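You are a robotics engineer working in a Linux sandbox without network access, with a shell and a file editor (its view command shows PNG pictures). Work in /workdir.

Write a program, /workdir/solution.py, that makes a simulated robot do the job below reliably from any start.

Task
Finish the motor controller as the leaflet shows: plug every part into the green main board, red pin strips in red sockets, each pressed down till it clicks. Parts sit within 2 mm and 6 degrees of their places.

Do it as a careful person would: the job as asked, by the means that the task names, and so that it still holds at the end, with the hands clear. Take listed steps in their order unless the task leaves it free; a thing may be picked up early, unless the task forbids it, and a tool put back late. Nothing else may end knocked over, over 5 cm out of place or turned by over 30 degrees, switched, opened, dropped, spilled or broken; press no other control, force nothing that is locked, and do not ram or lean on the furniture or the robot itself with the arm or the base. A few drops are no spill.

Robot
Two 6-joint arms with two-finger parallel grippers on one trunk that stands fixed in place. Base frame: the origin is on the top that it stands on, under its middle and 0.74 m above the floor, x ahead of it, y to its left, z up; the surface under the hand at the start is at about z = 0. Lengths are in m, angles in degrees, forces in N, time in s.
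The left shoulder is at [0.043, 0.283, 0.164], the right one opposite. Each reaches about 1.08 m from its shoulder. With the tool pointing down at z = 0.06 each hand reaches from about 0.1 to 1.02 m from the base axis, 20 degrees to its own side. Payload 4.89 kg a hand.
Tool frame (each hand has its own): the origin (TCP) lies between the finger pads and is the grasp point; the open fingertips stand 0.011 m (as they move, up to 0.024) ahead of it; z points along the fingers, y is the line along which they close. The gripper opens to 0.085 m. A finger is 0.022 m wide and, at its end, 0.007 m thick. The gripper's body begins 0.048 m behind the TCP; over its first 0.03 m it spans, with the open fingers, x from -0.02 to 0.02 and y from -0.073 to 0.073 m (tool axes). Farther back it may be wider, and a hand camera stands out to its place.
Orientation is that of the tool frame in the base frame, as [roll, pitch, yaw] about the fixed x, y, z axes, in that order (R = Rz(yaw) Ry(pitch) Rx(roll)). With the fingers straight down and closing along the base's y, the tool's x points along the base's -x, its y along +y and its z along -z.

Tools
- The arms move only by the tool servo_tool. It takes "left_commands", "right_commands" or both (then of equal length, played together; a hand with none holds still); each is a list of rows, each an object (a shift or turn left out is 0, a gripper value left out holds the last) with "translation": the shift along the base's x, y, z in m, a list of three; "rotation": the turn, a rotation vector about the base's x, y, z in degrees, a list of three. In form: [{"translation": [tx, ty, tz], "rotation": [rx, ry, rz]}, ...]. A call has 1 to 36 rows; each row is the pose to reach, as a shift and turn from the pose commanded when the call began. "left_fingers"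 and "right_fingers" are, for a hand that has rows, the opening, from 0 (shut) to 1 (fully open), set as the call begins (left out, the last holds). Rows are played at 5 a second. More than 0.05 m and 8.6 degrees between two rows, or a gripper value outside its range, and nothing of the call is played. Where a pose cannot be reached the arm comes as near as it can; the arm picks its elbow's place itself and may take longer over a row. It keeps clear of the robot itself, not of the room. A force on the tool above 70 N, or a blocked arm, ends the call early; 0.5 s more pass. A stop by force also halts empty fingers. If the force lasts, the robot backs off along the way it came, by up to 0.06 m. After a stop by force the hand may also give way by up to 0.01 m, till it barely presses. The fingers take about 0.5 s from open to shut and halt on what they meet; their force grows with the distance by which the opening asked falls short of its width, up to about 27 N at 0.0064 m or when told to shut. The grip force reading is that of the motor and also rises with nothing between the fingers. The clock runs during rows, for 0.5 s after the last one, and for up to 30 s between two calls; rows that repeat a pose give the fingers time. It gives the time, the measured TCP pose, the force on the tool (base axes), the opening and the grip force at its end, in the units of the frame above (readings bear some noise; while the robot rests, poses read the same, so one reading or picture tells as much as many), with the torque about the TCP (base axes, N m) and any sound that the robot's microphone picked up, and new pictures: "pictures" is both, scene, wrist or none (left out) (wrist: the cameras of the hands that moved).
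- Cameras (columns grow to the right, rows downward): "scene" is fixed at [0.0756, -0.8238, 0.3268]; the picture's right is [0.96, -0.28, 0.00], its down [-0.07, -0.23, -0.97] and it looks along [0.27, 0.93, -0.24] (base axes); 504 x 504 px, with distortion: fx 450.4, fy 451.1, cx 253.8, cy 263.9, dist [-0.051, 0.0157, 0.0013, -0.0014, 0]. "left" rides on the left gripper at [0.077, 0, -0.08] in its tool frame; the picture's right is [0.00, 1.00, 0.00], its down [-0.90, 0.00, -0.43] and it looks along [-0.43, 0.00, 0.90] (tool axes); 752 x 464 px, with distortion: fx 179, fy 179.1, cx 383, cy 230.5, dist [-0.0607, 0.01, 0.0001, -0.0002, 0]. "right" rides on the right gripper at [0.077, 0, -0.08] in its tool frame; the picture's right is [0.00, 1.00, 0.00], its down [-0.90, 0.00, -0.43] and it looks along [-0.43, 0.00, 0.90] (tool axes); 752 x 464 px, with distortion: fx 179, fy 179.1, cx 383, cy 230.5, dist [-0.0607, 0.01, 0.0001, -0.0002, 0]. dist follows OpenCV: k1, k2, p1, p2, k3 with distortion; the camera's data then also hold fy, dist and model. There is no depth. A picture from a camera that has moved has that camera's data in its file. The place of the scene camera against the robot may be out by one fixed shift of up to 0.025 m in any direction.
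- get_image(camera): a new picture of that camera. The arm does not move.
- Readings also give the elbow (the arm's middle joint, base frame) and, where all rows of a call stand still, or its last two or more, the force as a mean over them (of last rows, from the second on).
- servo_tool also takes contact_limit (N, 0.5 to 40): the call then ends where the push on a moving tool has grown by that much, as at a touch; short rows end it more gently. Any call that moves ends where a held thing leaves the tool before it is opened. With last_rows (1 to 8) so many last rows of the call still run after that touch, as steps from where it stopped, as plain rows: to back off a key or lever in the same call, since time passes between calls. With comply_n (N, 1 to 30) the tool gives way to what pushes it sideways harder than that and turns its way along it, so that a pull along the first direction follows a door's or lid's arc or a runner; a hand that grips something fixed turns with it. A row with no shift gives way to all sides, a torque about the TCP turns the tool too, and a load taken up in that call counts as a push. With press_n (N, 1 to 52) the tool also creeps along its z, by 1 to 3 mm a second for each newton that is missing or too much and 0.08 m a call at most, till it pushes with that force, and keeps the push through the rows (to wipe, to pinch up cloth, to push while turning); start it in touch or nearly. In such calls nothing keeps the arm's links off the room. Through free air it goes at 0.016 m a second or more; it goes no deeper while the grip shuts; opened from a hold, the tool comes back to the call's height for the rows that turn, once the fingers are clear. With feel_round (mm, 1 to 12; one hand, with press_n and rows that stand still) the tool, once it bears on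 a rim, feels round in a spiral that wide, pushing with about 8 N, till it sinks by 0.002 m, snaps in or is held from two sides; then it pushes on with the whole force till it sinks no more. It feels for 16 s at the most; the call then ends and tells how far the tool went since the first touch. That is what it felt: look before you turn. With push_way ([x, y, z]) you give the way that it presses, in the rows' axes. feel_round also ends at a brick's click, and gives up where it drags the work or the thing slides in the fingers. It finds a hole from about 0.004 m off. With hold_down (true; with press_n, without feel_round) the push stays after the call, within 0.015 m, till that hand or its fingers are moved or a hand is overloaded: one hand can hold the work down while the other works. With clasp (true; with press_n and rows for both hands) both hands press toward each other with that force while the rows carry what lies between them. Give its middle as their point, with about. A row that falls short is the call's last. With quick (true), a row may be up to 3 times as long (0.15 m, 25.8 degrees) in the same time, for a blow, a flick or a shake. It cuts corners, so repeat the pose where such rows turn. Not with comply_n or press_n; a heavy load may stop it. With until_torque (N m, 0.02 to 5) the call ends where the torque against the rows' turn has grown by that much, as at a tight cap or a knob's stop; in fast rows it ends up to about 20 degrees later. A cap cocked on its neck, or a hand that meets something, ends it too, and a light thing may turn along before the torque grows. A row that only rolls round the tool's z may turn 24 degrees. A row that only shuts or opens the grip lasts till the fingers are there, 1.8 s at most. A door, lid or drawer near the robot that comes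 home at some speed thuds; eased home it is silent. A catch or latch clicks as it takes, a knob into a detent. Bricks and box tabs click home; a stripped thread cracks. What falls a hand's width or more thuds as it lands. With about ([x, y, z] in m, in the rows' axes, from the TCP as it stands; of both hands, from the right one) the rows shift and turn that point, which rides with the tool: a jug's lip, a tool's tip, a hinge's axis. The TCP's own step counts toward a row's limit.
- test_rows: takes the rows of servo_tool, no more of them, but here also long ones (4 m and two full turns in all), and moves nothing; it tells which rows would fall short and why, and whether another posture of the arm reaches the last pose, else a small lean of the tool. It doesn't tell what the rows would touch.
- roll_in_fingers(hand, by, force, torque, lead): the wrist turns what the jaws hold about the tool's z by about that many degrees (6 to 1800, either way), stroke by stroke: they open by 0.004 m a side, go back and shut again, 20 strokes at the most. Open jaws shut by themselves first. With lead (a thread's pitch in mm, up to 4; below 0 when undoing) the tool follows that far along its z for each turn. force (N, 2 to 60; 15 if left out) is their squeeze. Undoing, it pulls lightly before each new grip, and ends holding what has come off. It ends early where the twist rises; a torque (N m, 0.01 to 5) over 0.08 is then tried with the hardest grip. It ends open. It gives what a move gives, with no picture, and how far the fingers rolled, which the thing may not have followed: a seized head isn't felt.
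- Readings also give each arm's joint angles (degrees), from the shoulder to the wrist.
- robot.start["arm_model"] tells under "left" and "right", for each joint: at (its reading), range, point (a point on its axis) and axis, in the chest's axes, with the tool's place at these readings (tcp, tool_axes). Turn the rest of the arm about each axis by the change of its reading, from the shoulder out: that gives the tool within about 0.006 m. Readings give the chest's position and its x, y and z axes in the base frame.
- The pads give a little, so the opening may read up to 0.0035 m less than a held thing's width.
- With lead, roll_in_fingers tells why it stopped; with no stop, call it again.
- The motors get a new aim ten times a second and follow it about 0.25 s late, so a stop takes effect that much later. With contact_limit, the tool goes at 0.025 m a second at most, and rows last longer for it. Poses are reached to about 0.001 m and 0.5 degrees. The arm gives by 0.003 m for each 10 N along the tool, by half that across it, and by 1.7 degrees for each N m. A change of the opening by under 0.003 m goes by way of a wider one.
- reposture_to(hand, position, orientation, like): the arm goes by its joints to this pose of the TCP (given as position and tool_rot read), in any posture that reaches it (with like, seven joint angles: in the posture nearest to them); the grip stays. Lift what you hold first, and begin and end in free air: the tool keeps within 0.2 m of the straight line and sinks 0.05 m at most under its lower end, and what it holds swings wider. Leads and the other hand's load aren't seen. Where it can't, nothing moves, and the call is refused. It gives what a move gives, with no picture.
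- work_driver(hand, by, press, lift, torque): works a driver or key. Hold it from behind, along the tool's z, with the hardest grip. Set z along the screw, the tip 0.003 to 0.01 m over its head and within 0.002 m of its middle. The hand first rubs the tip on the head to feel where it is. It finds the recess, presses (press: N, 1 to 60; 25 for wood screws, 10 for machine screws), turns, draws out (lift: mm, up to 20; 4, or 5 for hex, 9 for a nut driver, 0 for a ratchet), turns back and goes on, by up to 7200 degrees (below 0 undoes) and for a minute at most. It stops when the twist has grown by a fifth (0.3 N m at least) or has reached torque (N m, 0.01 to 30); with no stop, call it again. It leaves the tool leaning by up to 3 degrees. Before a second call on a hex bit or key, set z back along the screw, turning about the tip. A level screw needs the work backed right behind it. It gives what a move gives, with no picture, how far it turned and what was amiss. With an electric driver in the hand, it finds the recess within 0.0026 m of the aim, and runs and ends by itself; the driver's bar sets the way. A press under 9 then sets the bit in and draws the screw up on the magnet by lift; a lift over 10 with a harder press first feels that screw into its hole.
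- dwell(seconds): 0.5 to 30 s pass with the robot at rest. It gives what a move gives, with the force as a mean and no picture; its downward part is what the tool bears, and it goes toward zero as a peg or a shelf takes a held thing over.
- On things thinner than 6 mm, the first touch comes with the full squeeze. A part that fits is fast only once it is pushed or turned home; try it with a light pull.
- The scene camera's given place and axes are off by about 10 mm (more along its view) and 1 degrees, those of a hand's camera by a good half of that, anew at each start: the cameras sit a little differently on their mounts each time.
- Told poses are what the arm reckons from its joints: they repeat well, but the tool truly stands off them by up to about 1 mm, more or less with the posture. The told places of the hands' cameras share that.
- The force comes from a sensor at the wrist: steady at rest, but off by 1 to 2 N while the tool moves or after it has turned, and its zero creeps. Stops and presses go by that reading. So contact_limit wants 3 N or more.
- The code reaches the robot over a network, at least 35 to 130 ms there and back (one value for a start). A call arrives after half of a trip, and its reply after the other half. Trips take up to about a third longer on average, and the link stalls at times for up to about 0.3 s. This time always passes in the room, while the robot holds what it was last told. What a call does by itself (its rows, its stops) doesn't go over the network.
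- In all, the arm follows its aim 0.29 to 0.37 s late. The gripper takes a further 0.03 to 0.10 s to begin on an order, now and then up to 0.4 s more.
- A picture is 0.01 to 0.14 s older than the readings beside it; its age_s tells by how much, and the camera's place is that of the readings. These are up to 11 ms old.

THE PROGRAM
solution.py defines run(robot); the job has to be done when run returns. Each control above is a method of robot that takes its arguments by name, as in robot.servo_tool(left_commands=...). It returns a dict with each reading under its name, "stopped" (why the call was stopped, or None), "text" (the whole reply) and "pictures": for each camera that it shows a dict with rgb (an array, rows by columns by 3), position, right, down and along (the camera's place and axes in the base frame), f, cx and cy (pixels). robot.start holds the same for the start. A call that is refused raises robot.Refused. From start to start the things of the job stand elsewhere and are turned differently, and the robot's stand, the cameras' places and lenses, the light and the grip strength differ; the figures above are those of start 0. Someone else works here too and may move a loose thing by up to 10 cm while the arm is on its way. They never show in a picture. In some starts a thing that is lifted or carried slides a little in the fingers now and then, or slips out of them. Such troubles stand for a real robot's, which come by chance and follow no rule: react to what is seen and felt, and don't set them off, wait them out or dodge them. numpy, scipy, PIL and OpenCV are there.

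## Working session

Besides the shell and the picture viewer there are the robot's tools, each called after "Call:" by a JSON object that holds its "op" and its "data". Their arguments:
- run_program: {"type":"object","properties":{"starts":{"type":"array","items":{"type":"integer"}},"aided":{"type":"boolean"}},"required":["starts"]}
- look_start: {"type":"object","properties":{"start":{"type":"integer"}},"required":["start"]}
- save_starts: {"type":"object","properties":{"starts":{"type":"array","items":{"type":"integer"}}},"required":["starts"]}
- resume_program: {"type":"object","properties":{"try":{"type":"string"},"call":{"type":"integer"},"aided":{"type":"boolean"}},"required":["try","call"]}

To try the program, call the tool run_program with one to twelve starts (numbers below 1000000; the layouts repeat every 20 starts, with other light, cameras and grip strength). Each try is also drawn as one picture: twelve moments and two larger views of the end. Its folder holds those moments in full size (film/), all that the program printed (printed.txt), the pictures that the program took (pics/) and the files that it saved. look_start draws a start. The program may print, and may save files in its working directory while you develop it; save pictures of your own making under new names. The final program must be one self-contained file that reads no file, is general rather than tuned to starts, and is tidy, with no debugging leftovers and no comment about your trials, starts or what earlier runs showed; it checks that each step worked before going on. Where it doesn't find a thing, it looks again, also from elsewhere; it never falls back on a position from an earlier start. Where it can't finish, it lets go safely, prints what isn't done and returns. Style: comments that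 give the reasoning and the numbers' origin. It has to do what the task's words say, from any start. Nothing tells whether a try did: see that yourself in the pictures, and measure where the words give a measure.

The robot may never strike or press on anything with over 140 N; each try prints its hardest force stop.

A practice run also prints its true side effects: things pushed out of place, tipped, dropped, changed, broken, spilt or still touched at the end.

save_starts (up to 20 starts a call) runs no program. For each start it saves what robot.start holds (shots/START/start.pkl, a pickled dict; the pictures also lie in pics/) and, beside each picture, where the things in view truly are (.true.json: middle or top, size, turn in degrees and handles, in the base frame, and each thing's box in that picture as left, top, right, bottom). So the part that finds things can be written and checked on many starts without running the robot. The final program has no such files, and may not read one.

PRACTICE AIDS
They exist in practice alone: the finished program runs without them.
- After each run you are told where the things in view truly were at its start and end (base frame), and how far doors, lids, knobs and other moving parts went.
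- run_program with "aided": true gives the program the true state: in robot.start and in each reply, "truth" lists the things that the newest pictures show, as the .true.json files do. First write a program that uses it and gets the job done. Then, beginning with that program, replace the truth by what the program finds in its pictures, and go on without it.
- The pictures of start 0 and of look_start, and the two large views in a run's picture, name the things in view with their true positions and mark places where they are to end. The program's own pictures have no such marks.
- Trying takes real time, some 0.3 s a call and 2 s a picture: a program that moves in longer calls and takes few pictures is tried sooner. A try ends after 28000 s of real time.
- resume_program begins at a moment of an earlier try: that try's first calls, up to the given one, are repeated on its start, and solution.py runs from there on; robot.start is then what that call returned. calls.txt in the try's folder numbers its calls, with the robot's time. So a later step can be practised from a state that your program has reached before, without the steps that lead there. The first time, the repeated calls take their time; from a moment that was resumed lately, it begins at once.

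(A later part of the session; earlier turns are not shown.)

```bash
cd /workdir; cat src/35_parts.py; cat runs/033_start103/calls.txt | tail -150 | cut -c1-200 | head -150
```

```text
# ------------------------------------------------------------------ loose parts

GROUNDS = [3 * PAINT[name] + 2 for name in ("wood", "mat", "plate", "green")]     # faces that parts may lie on
PART_HEIGHT = 7          # of a loose part's middle above the ground, roughly
ODD = 0.07               # colour difference from the ground beyond grain and soft shadows


class Sight:
    """A view beside what it would show without the loose parts: each pixel's nearest known colour."""

    def __init__(self, view, things):
        self.view, self.things = view, things
        face = Window(view, (0, 0), view.size, 1).draw(things)[1]
        rgb = blurred(view.rgb, 0.8).astype(np.float32)
        green = (face == 3 * PAINT["green"] + 2) & (view.free > 0)
        if green.any():      # The board is glossy; what is brighter than the rest of it and wider than a part is glare.
            board = cv2.morphologyEx(green.astype(np.uint8), cv2.MORPH_CLOSE, np.ones((31, 31)))[..., None]
            broad = cv2.morphologyEx(cv2.medianBlur(view.rgb, 9), cv2.MORPH_OPEN, np.ones((23, 23)))
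            rgb = np.maximum(rgb - board * np.maximum(broad - np.percentile(rgb[green], 30, axis=0), 0), 0.3 * rgb)
        self.seen = seen = view.tints(rgb)
        self.bare = seen.copy()
        self.odd = np.where((face >= 0) & (view.free > 0), np.float32(9), np.float32(0))
        for number in np.unique(face[face >= 0]):
            region = (face == number).astype(np.uint8)
            near = np.nonzero(cv2.dilate(region, np.ones((5, 5))))
            inner = cv2.erode(region, np.ones((5, 5)))[1::4, 1::4, None].astype(np.float32)
            if number in GROUNDS and inner.sum() > 30:
                tint, light, trust = self.ground(inner)[near], (0.85, 1.0), 1.0
            else:
                tint, light, trust = PAINT_TINTS[number // 3], (0.25, 1.5), 0.6
            gain = np.clip((seen[near] * tint).sum(-1) / (tint * tint).sum(-1), *light)
            gap = trust * (seen[near] - gain[:, None] * tint)
            size = np.linalg.norm(gap, axis=1)
            self.bare[near] = np.where((size < self.odd[near])[:, None], seen[near] - gap, self.bare[near])
            self.odd[near] = np.minimum(self.odd[near], size)

    def ground(self, region):
        """A broad face's own colour: its local mean, with less and less regard to what differs from it."""
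        small = self.seen[1::4, 1::4]
        usual = ground = np.median(small[region[..., 0] > 0], axis=0)
        for width in (18, 10, 7):
            weight = region / (1 + ((small - ground) ** 2).sum(-1, keepdims=True) / 0.04 ** 2) ** 2
            ground = (blurred(weight * small, width) + 1e-4 * usual) / (blurred(weight, width) + 1e-4)
        return cv2.resize(ground, self.seen.shape[1::-1])

    @cached_property
    def blobs(self):
        """Place and steepness of the ray for each odd area, or for each piece of one too big for a part."""
        mask = cv2.morphologyEx((self.odd > ODD).astype(np.uint8), cv2.MORPH_CLOSE, np.ones((3, 3)))
        labels = cv2.connectedComponents(cv2.morphologyEx(mask, cv2.MORPH_OPEN, np.ones((4, 4))))[1]
        blobs = []
        for v, u in ndimage.value_indices(labels, ignore_value=0).values():
            spots = np.c_[u, v]
            height = ground_height(self.things, self.view.on_level(spots.mean(0), SOCKET_TOP)) + PART_HEIGHT
            place, *sides = self.view.on_level(spots.mean(0) + [[0, 0], [1, 0], [0, 1]], height)
            ray = self.view.pose[:3, 3] - place
            steep = ray[2] / np.linalg.norm(ray)
            area = len(spots) * np.linalg.norm(np.cross(*(sides - place))) * steep
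            # A fuse shows 45 square mm at the least, the processor board 800 at the most.
            if 45 < area < 4000 and steep > 0.6:
                blobs.append((place, steep))
                if area > 900:
                    along = spots @ np.linalg.eigh(np.cov(spots.T))[1][:, 1]
                    for piece in np.array_split(spots[np.argsort(along)], int(area / 450)):
                        blobs.append((self.view.on_level(piece.mean(0), height), steep))
        return blobs

    def spot(self, place):
        """Where this view shows what another has at the place; they differ if it lies higher than supposed."""
        nearest = min((at for at, _ in self.blobs), key=lambda at: span(at, place), default=place)
        return nearest if span(nearest, place) < 20 else place


def ground_height(things, place):
    """The height of the highest broad face under a place."""
    heights = [0.0]
    for shape, T in things:
        at = apply(inv(T), place)[:2]
        under = (shape.low[:, :2] < at).all(1) & (at < shape.high[:, :2]).all(1) & np.isin(3 * shape.paint + 2, GROUNDS)
        heights += list(shape.high[under, 2] + T[2, 3])
    return max(heights)


def crossing(views, points):
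    """The point nearest to the rays from each view through its point."""
    across, eyes = [], []
    for view, point in zip(views, points):
        ray = point - view.pose[:3, 3]
        across.append(np.eye(3) - np.outer(ray, ray) / (ray @ ray) * 0.999)
        eyes.append(across[-1] @ point)
    return np.linalg.solve(sum(across), sum(eyes))


@dataclass(eq=False)
class Hint:
    """A place at which something seems to lie."""
    place: np.ndarray
    odds: np.ndarray         # how well each kind suits it

    def promise(self, kind):
        own = self.odds[KINDS.index(kind)]
        return own * (max(own, 0) / self.odds.max()) ** 8


@dataclass(eq=False)
class Lump:
    """A part that lies loose."""
    kind: Kind
    pose: np.ndarray
    likeness: float = 1.0

    @property
    def place(self):
        return apply(self.pose, self.kind.shape.middle)

    def enters(self, seat):
        """Whether its pins are in that socket already; if it has clicked in, a pull would lift the board."""
        T = inv(seat) @ self.pose
        return span(T[:3, 3], (0, 0)) < 2.2 and abs(T[2, 3]) < 4 and lean(T) < 15 and (
            abs(heading(T)) < 20 or self.kind.reversible or self.kind.hides_yaw)


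class Album:
    """Small pictures of every kind of part from all sides, to tell roughly what lies somewhere and how."""
    CELL, SIDE, COUNT = 2.0, 26, 200     # mm a cell; cells that span the longest part; sides about 14 degrees apart

    def __init__(self):
        i = np.arange(self.COUNT)
        tilts = np.degrees(np.arccos(1 - (2 * i + 1) / self.COUNT))
        self.turns = [turn(x=x) @ turn(z=z) for x, z in zip(tilts, 137.508 * i)]     # the golden angle spreads them
        middle, far = (self.SIDE - 1) / 2, 170
        blank = dict(rgb=np.zeros((self.SIDE, self.SIDE, 3)), position=(0, 0, -far / 1000), right=(1, 0, 0),
                     down=(0, 1, 0), along=(0, 0, 1), f=far / self.CELL, cx=middle, cy=middle)
        window = Window(View(blank, Camera(), ()), (0, 0), (self.SIDE, self.SIDE), RAYS)
        pictures, covers = [], []
        for kind in KINDS:
            for R in self.turns:
                faces, shares = window.shares(window.draw([(kind.shape, R @ shift(*-kind.shape.middle))])[1], 0.7)
                lit = np.where(faces % 3 == np.abs(R[2, :3]).argmax(), np.float32(1), np.float32(SIDE_LIGHT))
                pictures.append((shares * lit @ PAINT_TINTS[faces // 3]).ravel())
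                covers.append(shares.sum(-1).ravel())
        self.covers, self.pictures = np.array(covers), np.array(pictures)
        self.covered = self.pictures * self.covers.repeat(3, 1)
        self.power = (self.pictures ** 2).sum(1, keepdims=True)

    def match(self, sight, place, play):
        """Tries all pictures in all turns within so many cells of a place.

        Returns by how much each (kind, try) lessens the squared colour error, and what gives a try's pose.
        """
        facing = shift(*place) @ turn(*swing(UP, place - sight.view.pose[:3, 3]))
        planes = [facing @ turn(z=z) for z in range(0, 360, 15)]
        cells = row(self.SIDE + 2 * play, self.CELL)
        flat = np.stack(np.meshgrid(cells, cells, 0), -1)[:, :, 0]
        spots = sight.view.pixels(np.vstack([apply(plane, flat) for plane in planes])).astype(np.float32)
        seen, bare = (blurred(cv2.remap(image, spots, None, cv2.INTER_LINEAR, borderMode=cv2.BORDER_REPLICATE), 0.5)
                      for image in (sight.seen, sight.bare))
        # Most of what is merely darker than the ground is taken for shadow.
        bare *= 0.35 + 0.65 * np.clip((seen * bare).sum(-1) / ((bare * bare).sum(-1) + 1e-6), 0.5, 1)[..., None]
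        tries = list(itertools.product(range(len(planes)), range(2 * play + 1), range(2 * play + 1)))

        def crops(image):
            return np.array([image[k * len(cells) + v:][:self.SIDE, u:u + self.SIDE].ravel() for k, v, u in tries]).T

        # With a part the place shows light * picture + (1 - cover) * bare; the light is solved for.
        common = self.pictures @ crops(seen - bare) + self.covered @ crops(bare)
        light = np.clip(common / self.power, 0.65, 1.4)
        gains = (light * (2 * common - light * self.power) - 2 * self.covers @ crops(((seen - bare) * bare).sum(-1))
                 - self.covers ** 2 @ crops((bare ** 2).sum(-1)))

        def pose_of(kind, number):
            k, v, u = tries[number % len(tries)]
            return (planes[k] @ shift((u - play) * self.CELL, (v - play) * self.CELL)
                    @ self.turns[number // len(tries)] @ shift(*-kind.shape.middle))

        return gains.reshape(len(KINDS), -1), pose_of

    def hints(self, sights, wanted):
        """What seems to lie at wanted places, each thing as the clearest look shows it; the clearest first."""
        found = [(Hint(place, self.match(sight, place, 1)[0].max(1)), steep)
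                 for sight in sights for place, steep in sight.blobs if wanted(place)]
        hints = []
        for hint, steep in sorted(found, key=lambda pair: -pair[0].odds.max() * pair[1] ** 2):
            if hint.odds.max() > 0.03 and all(span(hint.place, other.place) > 12 for other in hints):
                hints.append(hint)
        return hints

    def guesses(self, sights, place, things, wanted):
        """The likeliest kinds and poses of what lies near a place, the wanted kind among them."""
        matches = [(sight.view, *self.match(sight, sight.spot(place), 3)) for sight in sights]
        odds = np.array([gains.max(1) / max(gains.max(), 0.03) for _, gains, _ in matches])
        out = []
        for k in {*np.argsort(-odds.sum(0))[:2], *odds.argmax(1), KINDS.index(wanted)}:
            kind, middle = KINDS[k], KINDS[k].shape.middle
            pair = [matches[i] for i in np.argsort(-odds[:, k])[:2]]
            centre = crossing([view for view, _, _ in pair],
                              [apply(pose_of(kind, gains[k].argmax()), middle) for _, gains, pose_of in pair])
            poses = []
            for view, gains, pose_of in pair:
                enough = len(poses) + 5 + 2 * (kind is wanted)
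                best = np.argpartition(-gains[k], 300)[:300]
                for number in best[np.argsort(-gains[k, best])]:
                    T = pose_of(kind, number)
                    if len(poses) < enough and all(np.trace(T[:3, :3].T @ other[:3, :3]) < 2.6 for other in poses):
                        poses.append(T)
                        # Along its ray, a guess lies where the views agree or where it rests on the ground.
                        at = apply(T, middle)
                        ray = (at - view.pose[:3, 3]) / (at[2] - view.pose[2, 3])
                        rises = [ground_height(things, at) - kind.shape.foot(T), centre[2] - at[2]]
                        out += [(kind, shift(*ray * rise) @ T) for rise in rises[:1 + (3 < rises[1] - rises[0] < 40)]]
        return out

    def identify(self, sights, place, things, wanted):
        """What lies near a place and exactly how, from close views."""
        guesses = self.guesses(sights, place, things, wanted)
        for soften, fine, rounds, keep in ((1.2, 1, 3, 8), (0.7, 2, 5, 2), (0.3, RAYS, 5, 1)):
            # All guesses are judged on the same pixels.
            frame = Shape([(0, corner, corner, False) for kind, T in guesses for corner in apply(T, kind.shape.hull)])
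            patches = [Patch(sight.view, frame, pose(), things, 3, fine) for sight in sights]
            fits = []
            for kind, T in guesses:
                for patch in patches:
                    patch.shape = kind.shape
                fits.append((kind, refine(patches, T, (6, 6, 6, 30, 30, 30), soften=soften, firm=0.3, rounds=rounds)))
            fits.sort(key=lambda pair: pair[1].misfit * (1 + 0.1 * max(0, buried(pair[0], pair[1].pose, things) - 1.5)))
            guesses = [(kind, fit.pose) for kind, fit in fits[:keep]]
            if keep > 1:
                guesses += [(kind, flat) for kind, T in guesses[:keep // 2]
                            for flat in itertools.islice(resting(kind, T, things, 35), 1)]
            if keep == 2:
                guesses += [(guesses[0][0], twin) for twin in twins(*guesses[0])]
        kind, T = guesses[0]
        likeness = np.median([Patch(sight.view, kind.shape, T, things).likeness(T) for sight in sights])
        return Lump(kind, settled(kind, T, things), likeness)


def buried(kind, T, things):
    """How deep this pose would have the part in the ground, at the least."""
    return min(ground_height(things, corner) for corner in apply(T, kind.shape.hull)) - kind.shape.foot(T)


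def resting(kind, T, things, within):
    """The poses, within an angle of T, in which the part lies flat on the ground; the steadiest first."""
    middle = apply(T, kind.shape.middle)
    for side in kind.shape.sides @ T[:3, :3].T:
        if -side[2] > np.cos(np.radians(within)):
            flat = shift(*middle) @ turn(*swing(side, -UP)) @ shift(*-middle) @ T
            yield shift(z=ground_height(things, middle) - kind.shape.foot(flat)) @ flat


def settled(kind, T, things):
    """A pose that nearly has the part lie flat on the ground, made exact."""
    return next((flat for flat in resting(kind, T, things, 8) if abs(apply(flat - T, kind.shape.middle)[2]) < 2), T)


def locate(view, kind, guess, things, frame, spread, light=LIGHT):
    """A part's pose near a guess, from one view, and its likeness there."""
    T = guess
    for soften, margin, fine in ((1.5, 10, 1), (0.3, 5, RAYS)):
        patch = Patch(view, kind.shape, T, things, margin, fine, light)
        T = refine([patch], T, spread, guess, soften, 0.03 + soften / 5, frame=frame).pose
    return T, patch.likeness(T)


def drift(view, kind, guess, seen, steady):
    """How far a part's middle is from the guess; one view hardly tells distance, so none is allowed along steady."""
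    was, now = (apply(T, kind.shape.middle) for T in (guess, seen))
    ray = now - view.pose[:3, 3]
    return now - was - ray * ((now - was) @ steady) / (ray @ steady)


def colours_at(view, points):
    spots = view.pixels(points).astype(np.float32)
    return view.tints(cv2.remap(view.rgb, spots, None, cv2.INTER_LINEAR))


def read_pins(shows, behind):
    """The buzzer's true pose in its supposed one (None if no pins show), and whether the last side views bear it out.

    The pins are two thin streaks that the view of what is behind them lacks. Their spacing tells the yaw,
    and their wandering from view to view how far the buzzer sits toward the camera.
    """
    yaws, across, steps = np.arange(-90, 90), row(201, 0.1), np.arange(-30, 31)     # the grip is known to 3 mm
    scores, facings = [], []
    for view, T in shows:
        x, y, _ = apply(inv(T), view.pose[:3, 3])
        facings.append(np.degrees(np.arctan2(y, x)))
        strip = apply(T @ turn(z=facings[-1]), np.stack(np.meshgrid(0, across, np.linspace(-4.3, -2.3, 9)), -1)[:, 0])
        profile = colours_at(view, strip) - colours_at(behind, strip)
        streaks = np.linalg.norm(np.median(profile - ndimage.median_filter(profile, (35, 1, 1)), axis=1), axis=1)
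        angles = np.radians(yaws - facings[-1])[:, None]
        pins = np.max([np.exp(-(across - r * np.sin(angles) / (1 - r * np.cos(angles) / np.hypot(x, y))) ** 2 / 0.3)
                       for r in row(2, 7.6)], axis=0)
        slid = np.array([np.roll(streaks, -step) for step in steps]) / (np.linalg.norm(streaks) + 1e-9)
        scores.append(pins @ slid.T / np.linalg.norm(pins, axis=1, keepdims=True))
    agreement = np.max(scores, axis=2)       # by view and yaw
    k = agreement.sum(0).argmax()
    if agreement[:, k].mean() < 0.58:        # mere grain correlates by 0.5
        return None, True
    middle = facings[len(facings) // 2]
    wander = 0.1 * steps[np.argmax(scores, axis=2)[:, k]]
    toward = theilslopes(wander, np.sin(np.radians(middle - np.array(facings))))[0]
    dissent = (agreement.max(1) - agreement[:, k])[-2:].sum()
    return turn(z=middle) @ shift(toward) @ turn(z=yaws[k] - middle), dissent < 0.2


def read_holes(shows):
    """No turn or half a turn, by whether the terminal block's grey wire holes face the camera."""
    view, T = shows[len(shows) // 2]
    side = np.sign(apply(inv(T), view.pose[:3, 3])[1])
    face = np.stack(np.meshgrid(row(40, 0.3), 6.5 * side, np.linspace(6.5, 13, 20)), -1)[0]
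    orange = np.linalg.norm(colours_at(view, apply(T, face))[..., 1:], axis=-1)
    holes = (orange < 0.5 * np.percentile(orange, 80)).mean() > 0.12     # they make up a third of that band
    return turn(z=0 if holes == (side < 0) else 180)


def twins(kind, T):
    """The other poses in which the part's body fills the same room: half a turn away, or rolled if it is round."""
    shape = kind.shape
    body = shift(*np.average(shape.low + shape.high, 0, np.prod(shape.high - shape.low, 1)) / 2)
    rolls = range(0, 180, 30) if shape.round[0] else (0, 180)
    return [T @ body @ turn(x=flip) @ turn(z=roll) @ inv(body) for flip, roll in grid((0, 180), rolls)[1:]]
515 992.5 s get_image
516 1000.8 s servo_tool
517 1000.8 s get_image
518 1003.1 s servo_tool
519 1004.4 s servo_tool
520 1005.6 s servo_tool
521 1006.9 s servo_tool
522 1009.4 s servo_tool
523 1013.4 s servo_tool
524 1014.7 s servo_tool
525 1015.8 s servo_tool
526 1015.9 s get_image
527 1017.4 s servo_tool
528 1017.5 s get_image
529 1019.0 s servo_tool
530 1019.0 s get_image
531 1020.6 s servo_tool
532 1020.6 s get_image
533 1022.2 s servo_tool
534 1022.2 s get_image
535 1023.4 s servo_tool
536 1024.7 s servo_tool
537 1028.6 s servo_tool
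538 1036.2 s servo_tool
539 1037.3 s servo_tool
540 1037.4 s get_image
541 1040.0 s servo_tool
542 1040.0 s get_image
543 1041.9 s servo_tool
544 1044.2 s servo_tool
545 1045.5 s servo_tool
546 1047.0 s servo_tool
547 1048.8 s servo_tool
548 1050.5 s servo_tool
549 1053.7 s servo_tool
550 1055.5 s servo_tool
551 1056.6 s servo_tool
552 1057.7 s servo_tool
553 1063.8 s servo_tool
554 1067.4 s servo_tool
555 1067.4 s get_image
556 1069.6 s servo_tool
557 1071.1 s servo_tool
558 1074.7 s servo_tool
559 1078.2 s servo_tool
560 1078.3 s get_image
561 1080.6 s servo_tool
562 1082.4 s servo_tool
563 1085.9 s servo_tool
564 1087.6 s servo_tool
565 1088.7 s servo_tool
566 1089.8 s servo_tool
567 1091.6 s servo_tool
568 1091.6 s get_image
569 1093.8 s servo_tool
570 1095.6 s servo_tool
571 1099.2 s servo_tool
572 1100.9 s servo_tool
573 1102.0 s servo_tool
574 1103.2 s servo_tool
575 1104.7 s servo_tool
576 1104.7 s get_image
577 1107.0 s servo_tool
578 1108.8 s servo_tool
579 1112.3 s servo_tool
580 1114.0 s servo_tool
581 1115.2 s servo_tool
582 1116.3 s servo_tool
583 1117.8 s servo_tool
584 1117.8 s get_image
585 1120.4 s servo_tool
586 1122.2 s servo_tool
587 1125.8 s servo_tool
588 1127.5 s servo_tool
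589 1128.6 s servo_tool
590 1129.7 s servo_tool
591 1131.7 s servo_tool
592 1131.8 s get_image
593 1134.2 s servo_tool
594 1136.0 s servo_tool
595 1139.7 s servo_tool
596 1141.4 s servo_tool
597 1142.6 s servo_tool
598 1143.7 s servo_tool
599 1145.4 s servo_tool
600 1145.5 s get_image
601 1147.8 s servo_tool
602 1149.7 s servo_tool
603 1153.2 s servo_tool
604 1154.9 s servo_tool
605 1156.0 s servo_tool
606 1157.1 s servo_tool
607 1158.9 s servo_tool
608 1158.9 s get_image
609 1161.3 s servo_tool
610 1163.1 s servo_tool
611 1166.6 s servo_tool
612 1168.3 s servo_tool
613 1169.4 s servo_tool
614 1170.5 s servo_tool
615 1172.3 s servo_tool
616 1172.3 s get_image
617 1175.0 s servo_tool
618 1176.8 s servo_tool
619 1180.1 s servo_tool
620 1181.8 s servo_tool
621 1183.0 s servo_tool
622 1184.1 s servo_tool
623 1186.0 s servo_tool
624 1186.0 s get_image
625 1188.6 s servo_tool
626 1190.4 s servo_tool
627 1193.9 s servo_tool
628 1195.6 s servo_tool
629 1196.7 s servo_tool
630 1197.8 s servo_tool
631 1199.8 s servo_tool
632 1199.8 s get_image
633 1202.3 s servo_tool
634 1204.2 s servo_tool
635 1207.5 s servo_tool
636 1209.2 s servo_tool
637 1210.3 s servo_tool
638 1211.4 s servo_tool
639 1213.5 s servo_tool
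640 1213.6 s get_image
641 1216.1 s servo_tool
642 1217.9 s servo_tool
643 1221.2 s servo_tool
644 1222.9 s servo_tool
645 1224.0 s servo_tool
646 1225.2 s servo_tool
647 1227.1 s servo_tool
648 1227.1 s get_image
649 1229.0 s servo_tool
650 1230.5 s servo_tool
651 1234.1 s servo_tool
652 1237.6 s servo_tool
653 1237.7 s get_image
654 1240.6 s servo_tool
655 1242.4 s servo_tool
656 1246.1 s servo_tool
657 1247.8 s servo_tool
658 1248.9 s servo_tool
659 1250.0 s servo_tool
660 1251.8 s servo_tool
661 1251.8 s get_image
662 1253.5 s servo_tool
663 1255.1 s servo_tool
664 1258.6 s servo_tool
```

```bash
cd /workdir; cat dev/fin.py; cat dev/t27.py; for n in 028 029 030 031 032; do python3 dev/fin.py $n 2>&1 | cut -c1-260 | head -20; done
```

```text
import re,glob,sys,numpy as np
for f in sorted(sum((glob.glob('/workdir/runs/%s*/log.txt'%a) for a in sys.argv[1:]),[])):
    L=[l for l in open(f) if 'stands_in' in l or 'seen_in' in l][-11:]
    if len(L)==11:
        print(f[14:-8].ljust(12),' '.join('%4.1f,%4.1f'%tuple(np.array(re.search(r'like \S+ \[(.*?)\]',l)[1].split(),float)[:2]) for l in L))
exec(open('/workdir/dev/lib.py').read())
def pin_fit(shows, behind, along):
    yaws, across, offs = np.arange(-90, 90), row(201, 0.1), row(41,.2)
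    total = np.zeros((len(offs),len(yaws), 51));per=[];lev=[]
    for view, T in shows:
        x, y, _ = apply(inv(T), view.pose[:3, 3])
        facing = np.degrees(np.arctan2(y, x))
        strip = apply(T @ turn(z=facing), np.stack(np.meshgrid(0, across, np.linspace(-4.3, -2.3, 9)), -1)[:, 0])
        profile = colours_at(view, strip) - colours_at(behind, strip)
        streaks = np.linalg.norm(np.median(profile - ndimage.median_filter(profile, (35, 1, 1)), axis=1), axis=1)
        angles = np.radians(yaws - facing)[:, None]
        pins = np.max([np.exp(-(across - r * np.sin(angles) / (1 - r * np.cos(angles) / np.hypot(x, y))) ** 2 / 0.3)
                       for r in row(2, 7.6)], axis=0)
        pins /= np.linalg.norm(pins, axis=1, keepdims=True)
        slid = np.array([np.roll(streaks, -step) for step in range(-35, 36)])
        per.append(pins @ slid.T/ (np.linalg.norm(streaks) + 1e-9));lev.append(turn(z=facing)[:3,1]@along)
    per=np.array(per);k=per.max(2).sum(0).argmax();sl=(per[:,k].argmax(1)-35)/10
    from scipy.stats import theilslopes
    return yaws[k],per[:,k].max(1),sl,np.array(lev),theilslopes(sl,lev)[0]
for r in sorted(glob.glob('runs/0[12]*/rec.pkl'))[4:]:
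    r=r.split('/')[1]
    for c,a,tr in recs(r,'yaw'):
        S=a[0];v,T=S[-1];p=T[:3,3]
        t=min(tr,key=lambda t:np.linalg.norm(np.array(t['centre'])*1e3-p))
        if 'buzzer' not in t['name'] or len(a)<2: continue
        k=int(np.linalg.norm(v.hands[1][1][:3,3]-p)<np.linalg.norm(v.hands[0][1][:3,3]-p))
        L=inv(v.hands[k][1])@T;m=apply(L,BUZZER.middle)
        H=a[1].hands[k][1]
        out=[apply(inv(H),np.array(t['centre'])*1e3)-m]
        for c2,a2,tr2 in recs(r,'board',range(c,c+7)):
            H=a2[0][0].hands[k][1];t=[t for t in tr2 if 'buzz' in t['name']]
            if t: out.append(apply(inv(H),np.array(t[0]['centre'])*1e3)-m)
        along=np.cross(inv(L)[:3,1],UP)
        y,sc,sl,lev,e=pin_fit([tuple(s) for s in S],a[1],along)
        print(r.ljust(12),c,'LR'[k],'yaw',y,'sc',sc,'slides',sl,'e %.1f'%e,'truth',np.round(np.array(out)@L[:3,:3]@along,1))
028_start60   0.1,-0.1 -2.9, 0.2  0.1, 0.2 -0.4, 0.1  0.0,-0.1  0.1, 0.0 -0.4,-0.1 -0.1,-0.1 -0.2, 0.1 -0.0,-0.2  0.0,-0.2
028_start64  -0.2,-0.2 -2.7,-1.2  0.0, 0.2 -0.7,-0.2 -0.3,-0.0  0.1,-0.0 -0.0,-0.0  0.1,-0.0 -0.1,-0.0  0.2,-0.2 -0.1,-0.0
028_start67   0.1,-0.2 -2.5, 0.4  0.0, 1.2  0.2,-0.4 -0.3,-0.0  0.2,-0.0 -0.3,-0.1 -0.1,-0.2 -0.0, 0.1  0.1,-0.1 -0.0,-0.3
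028_start68   0.3, 0.1 -1.9,-0.2 -0.5, 0.2  2.2,-0.2  0.0,-0.5 -0.4, 0.4 -0.7, 0.0  0.2, 0.1  0.1, 0.1  0.2,-0.2 -0.2,-0.0
028_start69  -0.0,-0.0 -2.3,-1.1 -0.0, 0.2 -0.3, 0.2  0.1, 0.3 -0.3,-0.3  0.1,-0.1 -0.4,-0.1 -0.1,-0.0  0.1,-0.2 -0.0,-0.1
028_start71  -0.1,-0.2 -2.6,-1.0  0.0,-0.1  0.4,-0.1  0.3, 0.1 -0.5,-0.1  0.0,-0.1  0.2, 0.0 -0.2, 0.0  0.2,-0.1 -0.1, 0.0
029_start72   0.1,-0.1 -2.4, 0.2 -0.2, 0.2  0.2,-0.2  0.0, 0.1 -0.1,-0.1  0.2, 0.0 -0.4,-0.0 -0.1, 0.1  0.0,-0.1  0.0,-0.2
029_start73   0.2,-0.1 -1.3, 1.5 -0.3, 0.1  4.1,-2.4  0.0, 0.4 -0.1,-0.5 -0.1,-0.1  0.1,-0.2 -0.1,-0.0 -0.0,-0.2  0.1,-0.1
029_start74  -0.0, 0.0  1.3, 0.6  0.1, 0.2 -1.0,-0.0  0.3,-0.1 -0.2, 0.1  0.1,-0.1 -0.1,-0.1 -0.2, 0.2  0.1,-0.2 -0.0,-0.2
029_start75   0.1,-0.2 -3.2,-0.7  0.2, 0.0 -0.3,-0.1 -0.3, 0.2  0.1,-0.2 -0.1,-0.1 -0.4,-0.1 -0.0, 0.1  0.2,-0.1 -0.1,-0.0
029_start76   0.1,-0.1 -3.2,-0.5  0.1, 0.4 -1.3,-0.6 -0.2,-0.0  0.0,-0.1  0.3,-0.1 -0.5,-0.1  0.0,-0.0  0.1,-0.2  0.0, 0.0
029_start77  -0.0, 0.0 -1.8,-0.5 -0.2,-0.2  2.3, 1.3 -0.1, 0.3 -0.1,-0.4  0.2,-0.1  0.4,-0.1 -0.2,-0.1  0.2,-0.1 -0.1,-0.1
029_start79   0.0,-0.2 -3.0,-0.5  0.1, 0.2 -0.3,-0.4 -0.2, 0.2  0.1,-0.2  0.0, 0.0  0.0,-0.1 -0.1, 0.0  0.2,-0.2 -0.1,-0.0
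030_start59   0.1,-0.2 -3.2,-0.7  0.2, 0.1 -0.9,-0.3 -0.1, 0.2 -0.0,-0.2 -0.5,-0.0  0.5,-0.0 -0.1, 0.0  0.2,-0.3 -0.1,-0.1
030_start61   0.0,-0.1 -2.8,-0.5  0.1,-0.1 -0.9,-0.0  0.0, 0.2 -0.1,-0.2  0.0,-0.0 -0.5,-0.1 -0.1, 0.1  0.2,-0.1 -0.1,-0.1
030_start65  -0.0,-0.1 -3.0,-0.4  0.1,-0.0 -1.3, 0.0 -0.1, 0.3 -0.0,-0.3  0.1,-0.1 -0.5,-0.1 -0.0, 0.0  0.1,-0.2 -0.1, 0.0
030_start66  -0.0,-0.1 -1.5,-0.4  0.1,-0.0 -0.4, 0.4 -0.0, 0.2 -0.1,-0.2 -0.0,-0.1 -0.1,-0.1 -0.0,-0.0  0.1,-0.1 -0.1,-0.0
030_start70  -0.2,-1.9  0.0,-0.1 -1.8, 2.2  0.7,-0.5 -0.5, 0.1  0.1, 0.1  0.2,-0.1  1.8, 0.6 -1.9,-0.6 -0.1, 0.1 -0.1,-0.1
030_start77  -0.0, 0.1 -2.1,-0.3  0.0,-0.1 -0.5, 0.6 -0.0, 0.3 -0.1,-0.4  0.2,-0.1 -0.4,-0.1 -0.1,-0.0  0.1,-0.0 -0.1,-0.1
030_start78   0.3,-0.2 -2.8, 2.1  0.2, 0.0 -0.3, 0.2 -0.3,-0.0  0.3,-0.0 -0.6, 0.0 -0.5,-0.0 -0.0, 0.3  0.1,-0.2 -0.0,-0.2
032_start70   0.2,-0.1 -2.0, 1.9  0.1, 0.1 -0.0,-1.3 -0.2, 0.1 -0.0,-0.1 -0.1, 0.0  0.3,-0.1 -0.1, 0.0  0.1,-0.2  0.0,-0.0
032_start78   0.3,-0.2 -2.9, 0.7  0.2, 0.0 -0.3, 0.2 -0.2,-0.2  0.2, 0.1 -0.9, 0.0 -0.2,-0.0  0.0, 0.3  0.1,-0.2 -0.1,-0.2
032_start80   0.1,-0.1 -2.8, 1.4  0.2, 0.0 -1.1, 0.2 -0.1,-0.1  0.1, 0.1 -0.2, 0.0 -0.4,-0.0 -0.2, 0.2 -0.0,-0.2  0.0,-0.2
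032_start81   0.1,-0.2 -2.8,-0.3  0.1, 0.1 -1.0,-0.3  0.4, 0.3 -0.4,-0.3 -0.3,-0.0  0.2,-0.0 -0.1, 0.1  0.1,-0.1 -0.0,-0.1
032_start87   0.1,-0.1 -2.2, 1.8  0.1, 0.1  1.0,-1.0 -0.3, 0.0  0.2,-0.1  0.0,-0.1 -0.0,-0.1 -0.0, 0.1  0.0,-0.1  0.1,-0.1
032_start89  -0.1, 0.0 -2.6,-0.8 -0.1, 0.1 -0.1,-0.0 -0.6, 0.3  0.4,-0.3  0.2,-0.2 -0.5,-0.2 -0.0,-0.0  0.0,-0.2  0.0, 0.1
032_start90   0.1,-0.1 -2.4, 1.7  0.0, 0.3  1.6,-1.4 -0.2,-0.2  0.2, 0.1 -0.4,-0.0  0.2,-0.0 -0.1, 0.0  0.2,-0.1 -0.1,-0.2
```

```bash
cd /workdir; cat src/40_arms.py; cat dev/main.py
```

```text
# ------------------------------------------------------------------ arms

ROW_SHIFT, ROW_TURN, ROW_COUNT = 48, 7.8, 36     # just within servo_tool's limits
FULL_OPENING = 85
WRIST = 242              # from the TCP back to the last two joints
CARRY = 68               # a seated relay, the tallest thing on the mat, ends 10 mm lower
TOUCH = 4                # N, safely above the force sensor's drift in motion
GIVE = 0.36              # mm that the arm yields to each newton
CAMERA = shift(77, 0, -80) @ turn(y=-25.5) @ turn(z=90)      # its told pose in the tool frame


class Trouble(Exception):
    """A step didn't work out; whoever catches this looks again and starts anew."""


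@dataclass
class Load:
    """A part in a hand."""
    kind: Kind
    pose: np.ndarray         # in the tool frame
    width: float             # the opening with which it was gripped
    inspected: bool = False


class Arm:
    def __init__(self, side, start):
        self.side, self.sign = side, 1 if side == "left" else -1
        self.shoulder = np.add(start["chest position"], start["arm_model"][side]["point"][0]) * 1000
        self.rest = tool_down(480, 380 * self.sign, 440)     # high above all that the other arm does
        self.camera, self.load = Camera(), None
        self.blind = False       # whether its pictures are too washed out to be of use
        self.read(start)
        self.aim = self.pose     # the commanded pose, to which rows refer

    def read(self, reply):
        axes = Rotation.from_euler("xyz", reply[self.side + "_tool_rot"], degrees=True).as_matrix()
        self.pose = pose(np.array(reply[self.side + "_position"]) * 1000, axes)
        self.opening = float(np.clip(reply[self.side + "_opening"] * 1000, 0, FULL_OPENING))
        self.force = np.array(reply[self.side + "_force"])

    def bearing(self, T):
        """Which way the arm points; its wrist lies 127 mm beside its plane."""
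        x, y, _ = T[:3, 3] - WRIST * T[:3, 2] - self.shoulder
        return np.degrees(np.arctan2(y, x) + self.sign * np.arcsin(min(1, 127 / np.hypot(x, y))))

    def reaches(self, T, spare):
        """Whether the arm can take this pose in its usual posture, with so many mm to spare.

        Upper arm and forearm span 817 mm. The lower bounds keep wrist and hand off the arm's own
        shoulder, whose housing stands 138 mm to the side, and the forearm off the table.
        """
        sideways = turn(z=self.bearing(T))[:3, 1]
        link = np.cross(T[:3, 2], sideways)      # along the 100 mm between the first two wrist joints
        if np.linalg.norm(link) < 0.5:           # near the pose in which two wrist axes line up
            return False
        link /= np.linalg.norm(link)
        wrist = T[:3, 3] - WRIST * T[:3, 2]
        joint = wrist - 100 * link
        stretch = np.linalg.norm(np.cross(joint - self.shoulder, sideways))
        turnable = T[:3, 0] @ link < np.cos(np.radians(7 + spare / 2))     # the last joint lacks 10 degrees of a turn
        x, y, z = apply(inv(T), self.shoulder - 138 * self.sign * sideways)
        return (turnable and 160 + spare < stretch < 795 - spare and np.linalg.norm([x, y, max(z, 0)]) > 148 + spare
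                and span(wrist, self.shoulder) > 232 + spare and joint[2] > 105 + spare)

    def coordinates(self, T):
        """Place, tilt and yaw, the yaw within the half turn to either side that the last joint allows."""
        tilted = turn(*swing(-UP, T[:3, 2]))
        x, y, _ = np.cross(T[:3, 2], turn(z=self.bearing(T))[:3, 1]) @ tilted[:3, :3]
        middle = np.degrees(np.arctan2(y, x))
        return np.r_[T[:3, 3], swing(-UP, T[:3, 2])[:2], middle + wrap(heading(inv(tilted) @ T @ DOWN) - middle)]

    def raised(self, T):
        """The pose, lifted till hand and load pass over everything on the mat."""
        foot = min(hand_shape(30).foot(T), self.load.kind.shape.foot(T @ self.load.pose) if self.load else np.inf)
        return shift(z=max(0, CARRY - foot)) @ T

    def path(self, way):
        """One pose for each row on the way from the first of these poses through the others."""
        marks = [self.coordinates(T) for T in way]
        out = []
        for a, b in zip(marks, marks[1:]):
            def between(share):
                q = a + share * (b - a)
                return shift(*q[:3]) @ turn(*q[3:5]) @ turn(z=q[5]) @ DOWN

            eighths = [between(share) for share in np.linspace(0, 1, 9)]
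            rows = 8 * np.max([np.divide(apart(A, B), (ROW_SHIFT, ROW_TURN)) for A, B in zip(eighths, eighths[1:])])
            out += map(between, np.linspace(0, 1, int(rows) + 2)[1:])
        return out

    def rows(self, poses):
        return {self.side + "_commands": [
            dict(translation=((T - self.aim)[:3, 3] / 1000).tolist(), rotation=turn_between(self.aim, T).tolist())
            for T in poses]}


class Rig:
    """Both arms, and the calls that move them."""

    def __init__(self, robot):
        self.robot = robot
        self.arms = [Arm(side, robot.start) for side in ("left", "right")]
        self.clicked = False     # whether a click was heard since this was last reset
        self.popped = False      # the same for the pop with which a part comes loose
        self.last_held = None    # where a hand last had a part, or reached for it

    def other(self, arm):
        return self.arms[arm is self.arms[0]]

    def looker(self, y):
        """The arm that looks at things on this side: the near one, unless its camera is of no use."""
        near = self.arms[int(y < 0)]
        return self.other(near) if near.blind else near

    def play(self, pieces, opening, options):
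        """One call. Returns whether it ended early; raises Trouble unless that was asked for or is harmless."""
        call = dict(options)
        for arm, poses in pieces.items():
            call.update(arm.rows(poses))
            if opening is not None:
                call[arm.side + "_fingers"] = float(np.clip(opening / FULL_OPENING, 0, 1))
        try:
            reply = self.robot.servo_tool(**call)
        except self.robot.Refused as refusal:
            raise Trouble(f"a move was refused: {refusal}") from refusal
        text, stopped = reply["text"], bool(reply["stopped"])
        heard = " ".join(line for line in text.splitlines() if line.startswith("heard"))
        self.clicked |= "snap" in heard or "click" in heard
        self.popped |= "pop" in heard
        for arm in self.arms:
            arm.read(reply)
        for arm, poses in pieces.items():
            # A pose is reached with some scatter, so the reading only trims the commanded pose unless it is far off.
            astray = stopped or np.max(np.divide(apart(poses[-1], arm.pose), (1.2, 0.9))) > 1
            arm.aim = arm.pose if astray else nudged(poses[-1], 0.25 * step_between(poses[-1], arm.pose))
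        for arm in filter(lambda arm: arm.load, self.arms):
            self.last_held = arm.pose[:3, 3]
            if arm.opening < 1.5:
                name, arm.load = arm.load.kind.name, None
                raise Trouble(f"the {name} slipped out of the fingers")
        if "out of reach" in text:
            raise Trouble("a pose was out of reach")
        if stopped and not options and "left the tool" not in text:
            raise Trouble(f"the arm was stopped: {reply['stopped']}")
        return stopped

    def move(self, ways, opening=None, **options):
        """Moves each arm through its poses; returns whether one of the options ended the move early."""
        paths = {arm: arm.path([arm.aim, *way]) for arm, way in ways.items()}
        count = max(map(len, paths.values())) + 1        # the last pose twice, as the arm follows late
        for first in range(0, count, ROW_COUNT):
            last = min(count, first + ROW_COUNT)
            pieces = {arm: (path + path[-1:] * count)[first:last] for arm, path in paths.items()}
            if self.play(pieces, opening, options):
                # A plain move goes on from where it was interrupted.
                rest = {arm: path[np.argmin([sum(apart(T, arm.aim)) for T in path]):] for arm, path in paths.items()}
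                return bool(options) or self.move(rest, opening)
        return False

    def go(self, arm, *way, **how):
        return self.move({arm: way}, **how)

    def grip(self, arm, opening):
        self.go(arm, arm.aim, opening=opening)

    def creep(self, arm, goal):
        """Goes straight on till it touches; a stop takes 0.3 s, so rows of 0.8 mm keep the push within some 8 N."""
        steps = np.linspace(arm.aim[:3, 3], goal[:3, 3], min(int(apart(arm.aim, goal)[0] / 0.8) + 2, ROW_COUNT))
        self.play({arm: [placed(goal, place) for place in (*steps[1:], steps[-1])]}, None, dict(contact_limit=TOUCH))

    def press(self, arm, force, **feel):
        """Pushes straight down, and takes the push off again so that the hand won't lunge when it lets go."""
        before = arm.force[2]
        stopped = self.play({arm: [arm.aim] * 5}, None, dict(press_n=force, push_way=[0, 0, -1], **feel))
        if not stopped:
            arm.aim = shift(z=-GIVE * max(0, arm.force[2] - before)) @ arm.pose
            self.go(arm, arm.pose)

    def look(self, arm):
        picture = self.robot.get_image(camera=arm.side)["pictures"][arm.side]
        return View(picture, arm.camera, [(hand_shape(a.opening), a.pose) for a in self.arms])


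exec(open('/workdir/dev/lib.py').read())
import resource,traceback
LOG=open('log.txt','w',buffering=1);REC=[];G={'n':0,'t':0,'truth':[],'call':0}
def log(*a): print('[%d %.0f]'%(G['call'],G['t']),*a,file=LOG)
_print=print
def print(*a,**k):
    if 'file' not in k: log('PRINT',*a);a=('[%d]'%G['call'],*a)
    _print(*a,**k)
KNOWN=('time','left_','right_','chest','left joints','right joints','head pan')
def extra(o): return [l[:150] for l in o['text'].split('\n') if l and not l.startswith(KNOWN)]
def r1(x): return np.round(x,1)
def fr(T): return '%s h%.1f l%.1f'%(r1(T[:3,3]),heading(T),lean(T))
def truth_of(kind,p,R=np.eye(3)):
    t=min((t for t in G['truth'] if kind in t['name']),key=lambda t:np.linalg.norm(np.array(t['centre'])*1e3-p),default=None)
    return '' if t is None else 'TRUE d%s y%d t%d'%(r1((np.array(t['centre'])*1e3-p)@R),t['yaw'],t['tilt'])
class Spy:
    def __init__(s,r): s.r=r;s.start=r.start;s.Refused=r.Refused
    def servo_tool(s,**k):
        o=s.r.servo_tool(**k);G['call']+=1;G['t']=o['time'];e=extra(o);opt={a:b for a,b in k.items() if a in('contact_limit','press_n','feel_round')}
        for h in ('left','right'):
            if h+'_commands' in k and (e or opt or k.get(h+'_fingers')==0): log('  ',h[0],opt or '',r1(np.array(o[h+'_position'])*1e3),'F',o[h+'_force'],'op %.1f'%(o[h+'_opening']*1e3),[x.replace('the force on the tool changed by as much as was asked','TOUCH').split('; the commanded')[0] for x in e] or '')
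        return o
    def get_image(s,**k):
        o=s.r.get_image(**k);G['call']+=1;G['n']+=1;G['truth']=o.get('truth',[]);return o
def wrapped(owner,name,after=None,before=None):
    f=owner[name] if isinstance(owner,dict) else getattr(owner,name)
    def g(*a,**k):
        if before: before(*a,**k)
        r=f(*a,**k)
        if after: after(r,*a,**k)
        return r
    owner.__setitem__(name,g) if isinstance(owner,dict) else setattr(owner,name,g)
def slim(x):
    if isinstance(x,View): return ('view',x.number,{k:getattr(x,k) for k in ('told','focal','centre','lens','size')},x.camera.mount,x.camera.gain,slim(x.hands))
    if isinstance(x,Sight): return slim(x.view)
    if isinstance(x,Shape): return ('shape',x.paint,x.low,x.high,x.round)
    if isinstance(x,Kind): return ('kind',x.name)
    if isinstance(x,(list,tuple)): return [slim(y) for y in x]
    return x
RECF=open('rec.pkl','wb')
def rec(tag,*a): pickle.dump((tag,G['call'],slim(a),G['truth']),RECF);RECF.flush()
def a_look(v,*a): v.number=G['call']
wrapped(Rig,'look',a_look)
def a_loc(r,view,kind,guess,things,frame,*a):
    raw,like=r;m=kind.shape.middle;R=frame[:3,:3];rec('locate',view,kind,guess,things,frame,*a);who=sys._getframe(2).f_code.co_name
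    st={'check_load':R[:,0],'hand_over':(guess-view.pose)[:3,3]}.get(who,UP)
    log('  ',who,'like %.2f'%like,r1(drift(view,kind,guess,raw,st)@R),r1(turn_between(guess,raw)@R),truth_of(kind.name,apply(guess,m),R),'h%.0f l%.0f'%(heading(guess),lean(guess)))
wrapped(globals(),'locate',a_loc)
def a_id(l,s,sights,place,things,k):
    rec('identify',sights,place,things,k);log('  identify',r1(place),l.kind.name[:6],'like %.2f'%l.likeness,fr(l.pose)+' '+truth_of(l.kind.name,l.place) if l.likeness>.1 else '')
wrapped(Album,'identify',a_id)
def a_yaw(y,S,*a): rec('yaw',S,*a);y,s=y if isinstance(y,tuple) else (y,'');log('  yaw',y is not None and fr(y),s)
for n in ('read_pins','read_holes'): wrapped(globals(),n,a_yaw)
def a_cal(T,c,S): log('cal',len(S),r1(step_between(pose(),c.mount)),fr(T),'rms %.2f'%c.res.std(),truth_of('main',T[:3,3]))
wrapped(globals(),'fit_mount',a_cal,lambda c,S:rec('cal',S))
wrapped(Bench,'follow_board',lambda r,s,*a:log('  board',r and fr(s.board.pose)),lambda s,v,*a:rec('board',v,s.board.pose,[x.filled for x in s.board.sites]))
wrapped(Bench,'take_stock',lambda r,s,v:(rec('stock',v,s.things()),log('stock',len(s.hints),'mat',fr(s.mat),'leaf',fr(s.leaflet))))
def desc(c):
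    f=c.grasp.frame;return '%s%s%.0f/%.0f%s'%(c.arm.side[0].upper(),'xyz'[abs(f[:3,1]).argmax()],c.grasp.width,tilt(f),r1(apply(c.tool,(0,0,tip_depth(c.grasp.width)))))+(' > '+desc(c.taker) if c.taker else '')
for n in ('for_lump','for_load'): wrapped(Planner,n,lambda c,*a,n=n:log(' ',n,c and '%s (%.1f)'%(desc(c),c.score)))
wrapped(Job,'fill',before=lambda s,site,*a:log('FILL',site.kind.name,site.place))
wrapped(Planner,'shove',lambda r,*a:log('  SHOVE',r[0].side,fr(r[1]),fr(r[2])))
wrapped(Job,'push_home',lambda r,j,s:log('  home',r1(min((a.aim[2,3] for a in j.rig.arms))-30)))
_run=run
def run(robot):
    try: _run(Spy(robot))
    except Exception: log(traceback.format_exc());raise
    log('END cpu %.0f s, mem %d MB'%(time.process_time(),resource.getrusage(0).ru_maxrss/1024))
def a_end(r,job):
    arm=job.rig.arms[0]
    for a in job.rig.arms:
        job.rig.look(a)
        if sum('main' in t['name'] for t in G['truth']): break
    B=[t for t in G['truth'] if 'main' in t['name']]
    if not B: return
    B=shift(*np.array(B[0]['centre'][:2])*1e3,SOCKET_TOP)@turn(z=B[0]['yaw']);bad=[]
    for s in job.board.sites:
        p=apply(B@shift(*s.place),s.kind.shape.middle);t=min((t for t in G['truth'] if s.kind.name in t['name']),key=lambda t:np.linalg.norm(np.array(t['centre'])*1e3-p),default=None)
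        if t is None: bad.append(s.kind.name+' unseen');continue
        d=np.array(t['centre'])*1e3-p;y=wrap(t['yaw']-heading(B));y=wrap(2*y)/2 if s.kind.reversible else y
        if np.linalg.norm(d)>1.7 or abs(y)>3 or t['tilt']>2: bad.append('%s %s y%d t%d'%(s.kind.name,r1(d),y,t['tilt']))
    log('VERDICT',bad or 'ok')
wrapped(Job,'run',a_end)
```

```bash
cd /workdir; grep -H VERDICT runs/0[23]*/log.txt | cut -c6-200; echo; grep -n "" runs/033_start103/calls.txt | sed -n 440,516p | awk '{print $1,$2,$4}' | cut -d: -f2 | paste -sd' ' | fold -w 200; ls runs/033_start103/pics | tail -90 | grep png | paste -sd' '
```

```text
020_start16/log.txt:[1249 2509] VERDICT ok
020_start17/log.txt:[516 954] VERDICT ['buzzer [-0.3 -0.3  0.4] y35 t0']
020_start18/log.txt:[502 932] VERDICT ok
020_start2/log.txt:[422 771] VERDICT ok
020_start3/log.txt:[618 1107] VERDICT ok
020_start4/log.txt:[628 1122] VERDICT ok
020_start5/log.txt:[471 870] VERDICT ok
021_start11/log.txt:[439 839] VERDICT ok
021_start12/log.txt:[469 837] VERDICT ok
021_start13/log.txt:[471 916] VERDICT ['buzzer [1.3 0.6 0.4] y-28 t0']
021_start14/log.txt:[60 114] VERDICT ['stepper driver [145.   99.4 -18.6] y-98 t0', 'stepper driver [144.3  59.4 -18.6] y-98 t0', 'stepper driver [ 32.6 122.4 -18.6] y-129 t0', 'stepper driver [ 
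021_start19/log.txt:[469 872] VERDICT ['stepper driver [ 0.  -2.   0.4] y0 t0']
021_start20/log.txt:[665 1222] VERDICT ['stepper driver [-0.9  1.8  0.4] y0 t0']
021_start27/log.txt:[694 1011] VERDICT ['radio module [174.6 -70.7 -18.6] y-97 t180', 'relay [258.   92.4 -18.6] y-54 t0', 'red blade fuse [ 125.3 -325.6  -26.4] y51 t86', 'yellow blade fuse [ 19
024_start14/log.txt:[426 801] VERDICT ok
024_start15/log.txt:[635 1193] VERDICT ok
024_start24/log.txt:[816 1528] VERDICT ok
024_start27/log.txt:[1071 1930] VERDICT ok
024_start33/log.txt:[536 1027] VERDICT ['red blade fuse [-1.6  0.4 -0.4] y1 t0']
024_start39/log.txt:[445 848] VERDICT ok
024_start40/log.txt:[441 814] VERDICT ok
025_start41/log.txt:[1217 2165] VERDICT ok
025_start45/log.txt:[663 1196] VERDICT ok
025_start46/log.txt:[1253 2359] VERDICT ['buzzer [ 51.7 -28.3  -4.6] y-73 t90']
025_start48/log.txt:[604 1197] VERDICT ok
025_start49/log.txt:[509 985] VERDICT ok
025_start50/log.txt:[586 1106] VERDICT ok
025_start57/log.txt:[530 972] VERDICT ok
026_start41/log.txt:[680 1295] VERDICT ok
026_start45/log.txt:[453 831] VERDICT ['relay [ 0.  -0.1  0.4] y-180 t0']
026_start46/log.txt:[496 911] VERDICT ok
026_start50/log.txt:[466 873] VERDICT ok
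026_start58/log.txt:[446 885] VERDICT ok
026_start62/log.txt:[463 848] VERDICT ok
026_start63/log.txt:[430 832] VERDICT ok
027_start45/log.txt:[159 770] VERDICT ['red blade fuse [  -5.  -323.7  -26.4] y31 t86', 'yellow blade fuse [  96.7 -176.7   -8.4] y56 t3', 'buzzer [ 148.3 -231.7  -18.6] y6 t0', 'terminal block [
028_start60/log.txt:[494 953] VERDICT ['buzzer [-0.3  0.7  0.4] y-24 t0']
028_start64/log.txt:[544 1038] VERDICT ok
028_start67/log.txt:[441 829] VERDICT ok
028_start68/log.txt:[434 823] VERDICT ok
028_start69/log.txt:[611 1108] VERDICT ok
028_start71/log.txt:[487 908] VERDICT ok
028_start72/log.txt:[68 122] VERDICT ['stepper driver [157.6  37.6 -18.6] y45 t0', 'stepper driver [161.1  -2.2 -18.6] y45 t0', 'stepper driver [164.6 -42.  -18.6] y45 t0', 'stepper driver [-93.9
029_start72/log.txt:[438 866] VERDICT ok
029_start73/log.txt:[433 881] VERDICT ok
029_start74/log.txt:[461 900] VERDICT ok
029_start75/log.txt:[459 865] VERDICT ok
029_start76/log.txt:[525 1007] VERDICT ok
029_start77/log.txt:[1184 2489] VERDICT ok
029_start79/log.txt:[505 986] VERDICT ok
030_start59/log.txt:[486 959] VERDICT ok
030_start61/log.txt:[722 1391] VERDICT ok
030_start65/log.txt:[555 1046] VERDICT ok
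030_start66/log.txt:[508 976] VERDICT ok
030_start70/log.txt:[756 1029] VERDICT ['red blade fuse [-116.4 -315.    20.6] y54 t88', 'yellow blade fuse [ 104.5 -265.4  -26.4] y-14 t86', 'buzzer [   7.5 -246.6  -18.6] y73 t0', 'terminal blo
030_start77/log.txt:[488 906] VERDICT ok
030_start78/log.txt:[534 1024] VERDICT ok
032_start70/log.txt:[490 940] VERDICT ok
032_start78/log.txt:[467 883] VERDICT ok
032_start80/log.txt:[458 881] VERDICT ok
032_start81/log.txt:[473 871] VERDICT ok
032_start87/log.txt:[464 874] VERDICT ok
032_start89/log.txt:[522 1043] VERDICT ok
032_start90/log.txt:[512 944] VERDICT ok

440 858.4 servo_tool 441 862.3 servo_tool 442 863.4 servo_tool 443 863.5 get_image 444 865.8 servo_tool 445 865.9 get_image 446 867.4 servo_tool 447 869.7 servo_tool 448 873.6 servo_tool 449 874.7 ser
vo_tool 450 876.3 servo_tool 451 878.2 servo_tool 452 880.0 servo_tool 453 883.4 servo_tool 454 885.1 servo_tool 455 886.2 servo_tool 456 887.4 servo_tool 457 891.1 servo_tool 458 891.1 get_image 459 
895.2 servo_tool 460 898.4 servo_tool 461 898.4 get_image 462 900.1 servo_tool 463 900.2 get_image 464 901.9 servo_tool 465 902.0 get_image 466 908.1 servo_tool 467 908.1 get_image 468 910.4 servo_too
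l 469 911.7 servo_tool 470 912.9 servo_tool 471 914.2 servo_tool 472 918.3 servo_tool 473 922.3 servo_tool 474 923.6 servo_tool 475 924.7 servo_tool 476 924.8 get_image 477 926.3 servo_tool 478 926.4 
get_image 479 927.9 servo_tool 480 928.0 get_image 481 929.5 servo_tool 482 929.5 get_image 483 931.1 servo_tool 484 931.1 get_image 485 932.2 servo_tool 486 932.3 get_image 487 933.7 servo_tool 488 9
37.6 servo_tool 489 945.6 servo_tool 490 946.5 servo_tool 491 947.6 servo_tool 492 947.7 get_image 493 950.5 servo_tool 494 950.6 get_image 495 952.6 servo_tool 496 954.9 servo_tool 497 957.7 servo_to
ol 498 959.0 servo_tool 499 960.6 servo_tool 500 962.7 servo_tool 501 964.5 servo_tool 502 967.7 servo_tool 503 969.4 servo_tool 504 970.6 servo_tool 505 971.7 servo_tool 506 977.9 servo_tool 507 981.
4 servo_tool 508 981.4 get_image 509 985.7 servo_tool 510 988.9 servo_tool 511 988.9 get_image 512 990.6 servo_tool 513 990.7 get_image 514 992.4 servo_tool 515 992.5 get_image 516 1000.8 servo_tool
469_left.png 473_right.png 482_left.png 490_left.png 492_left.png 506_left.png 509_right.png 511_right.png 513_right.png 515_right.png 525_left.png 527_left.png 529_left.png 531_left.png 533_left.png 535_left.png 541_right.png 543_right.png 558_left.png 561_right.png 563_right.png 565_right.png 567_right.png 576_left.png 578_left.png 580_left.png 582_left.png 584_left.png 591_right.png 593_right.png 606_left.png 612_left.png 620_left.png 628_left.png 636_left.png 644_left.png 653_left.png 661_left.png 669_left.png 677_left.png 686_left.png 694_left.png 702_left.png 707_left.png 715_left.png
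```

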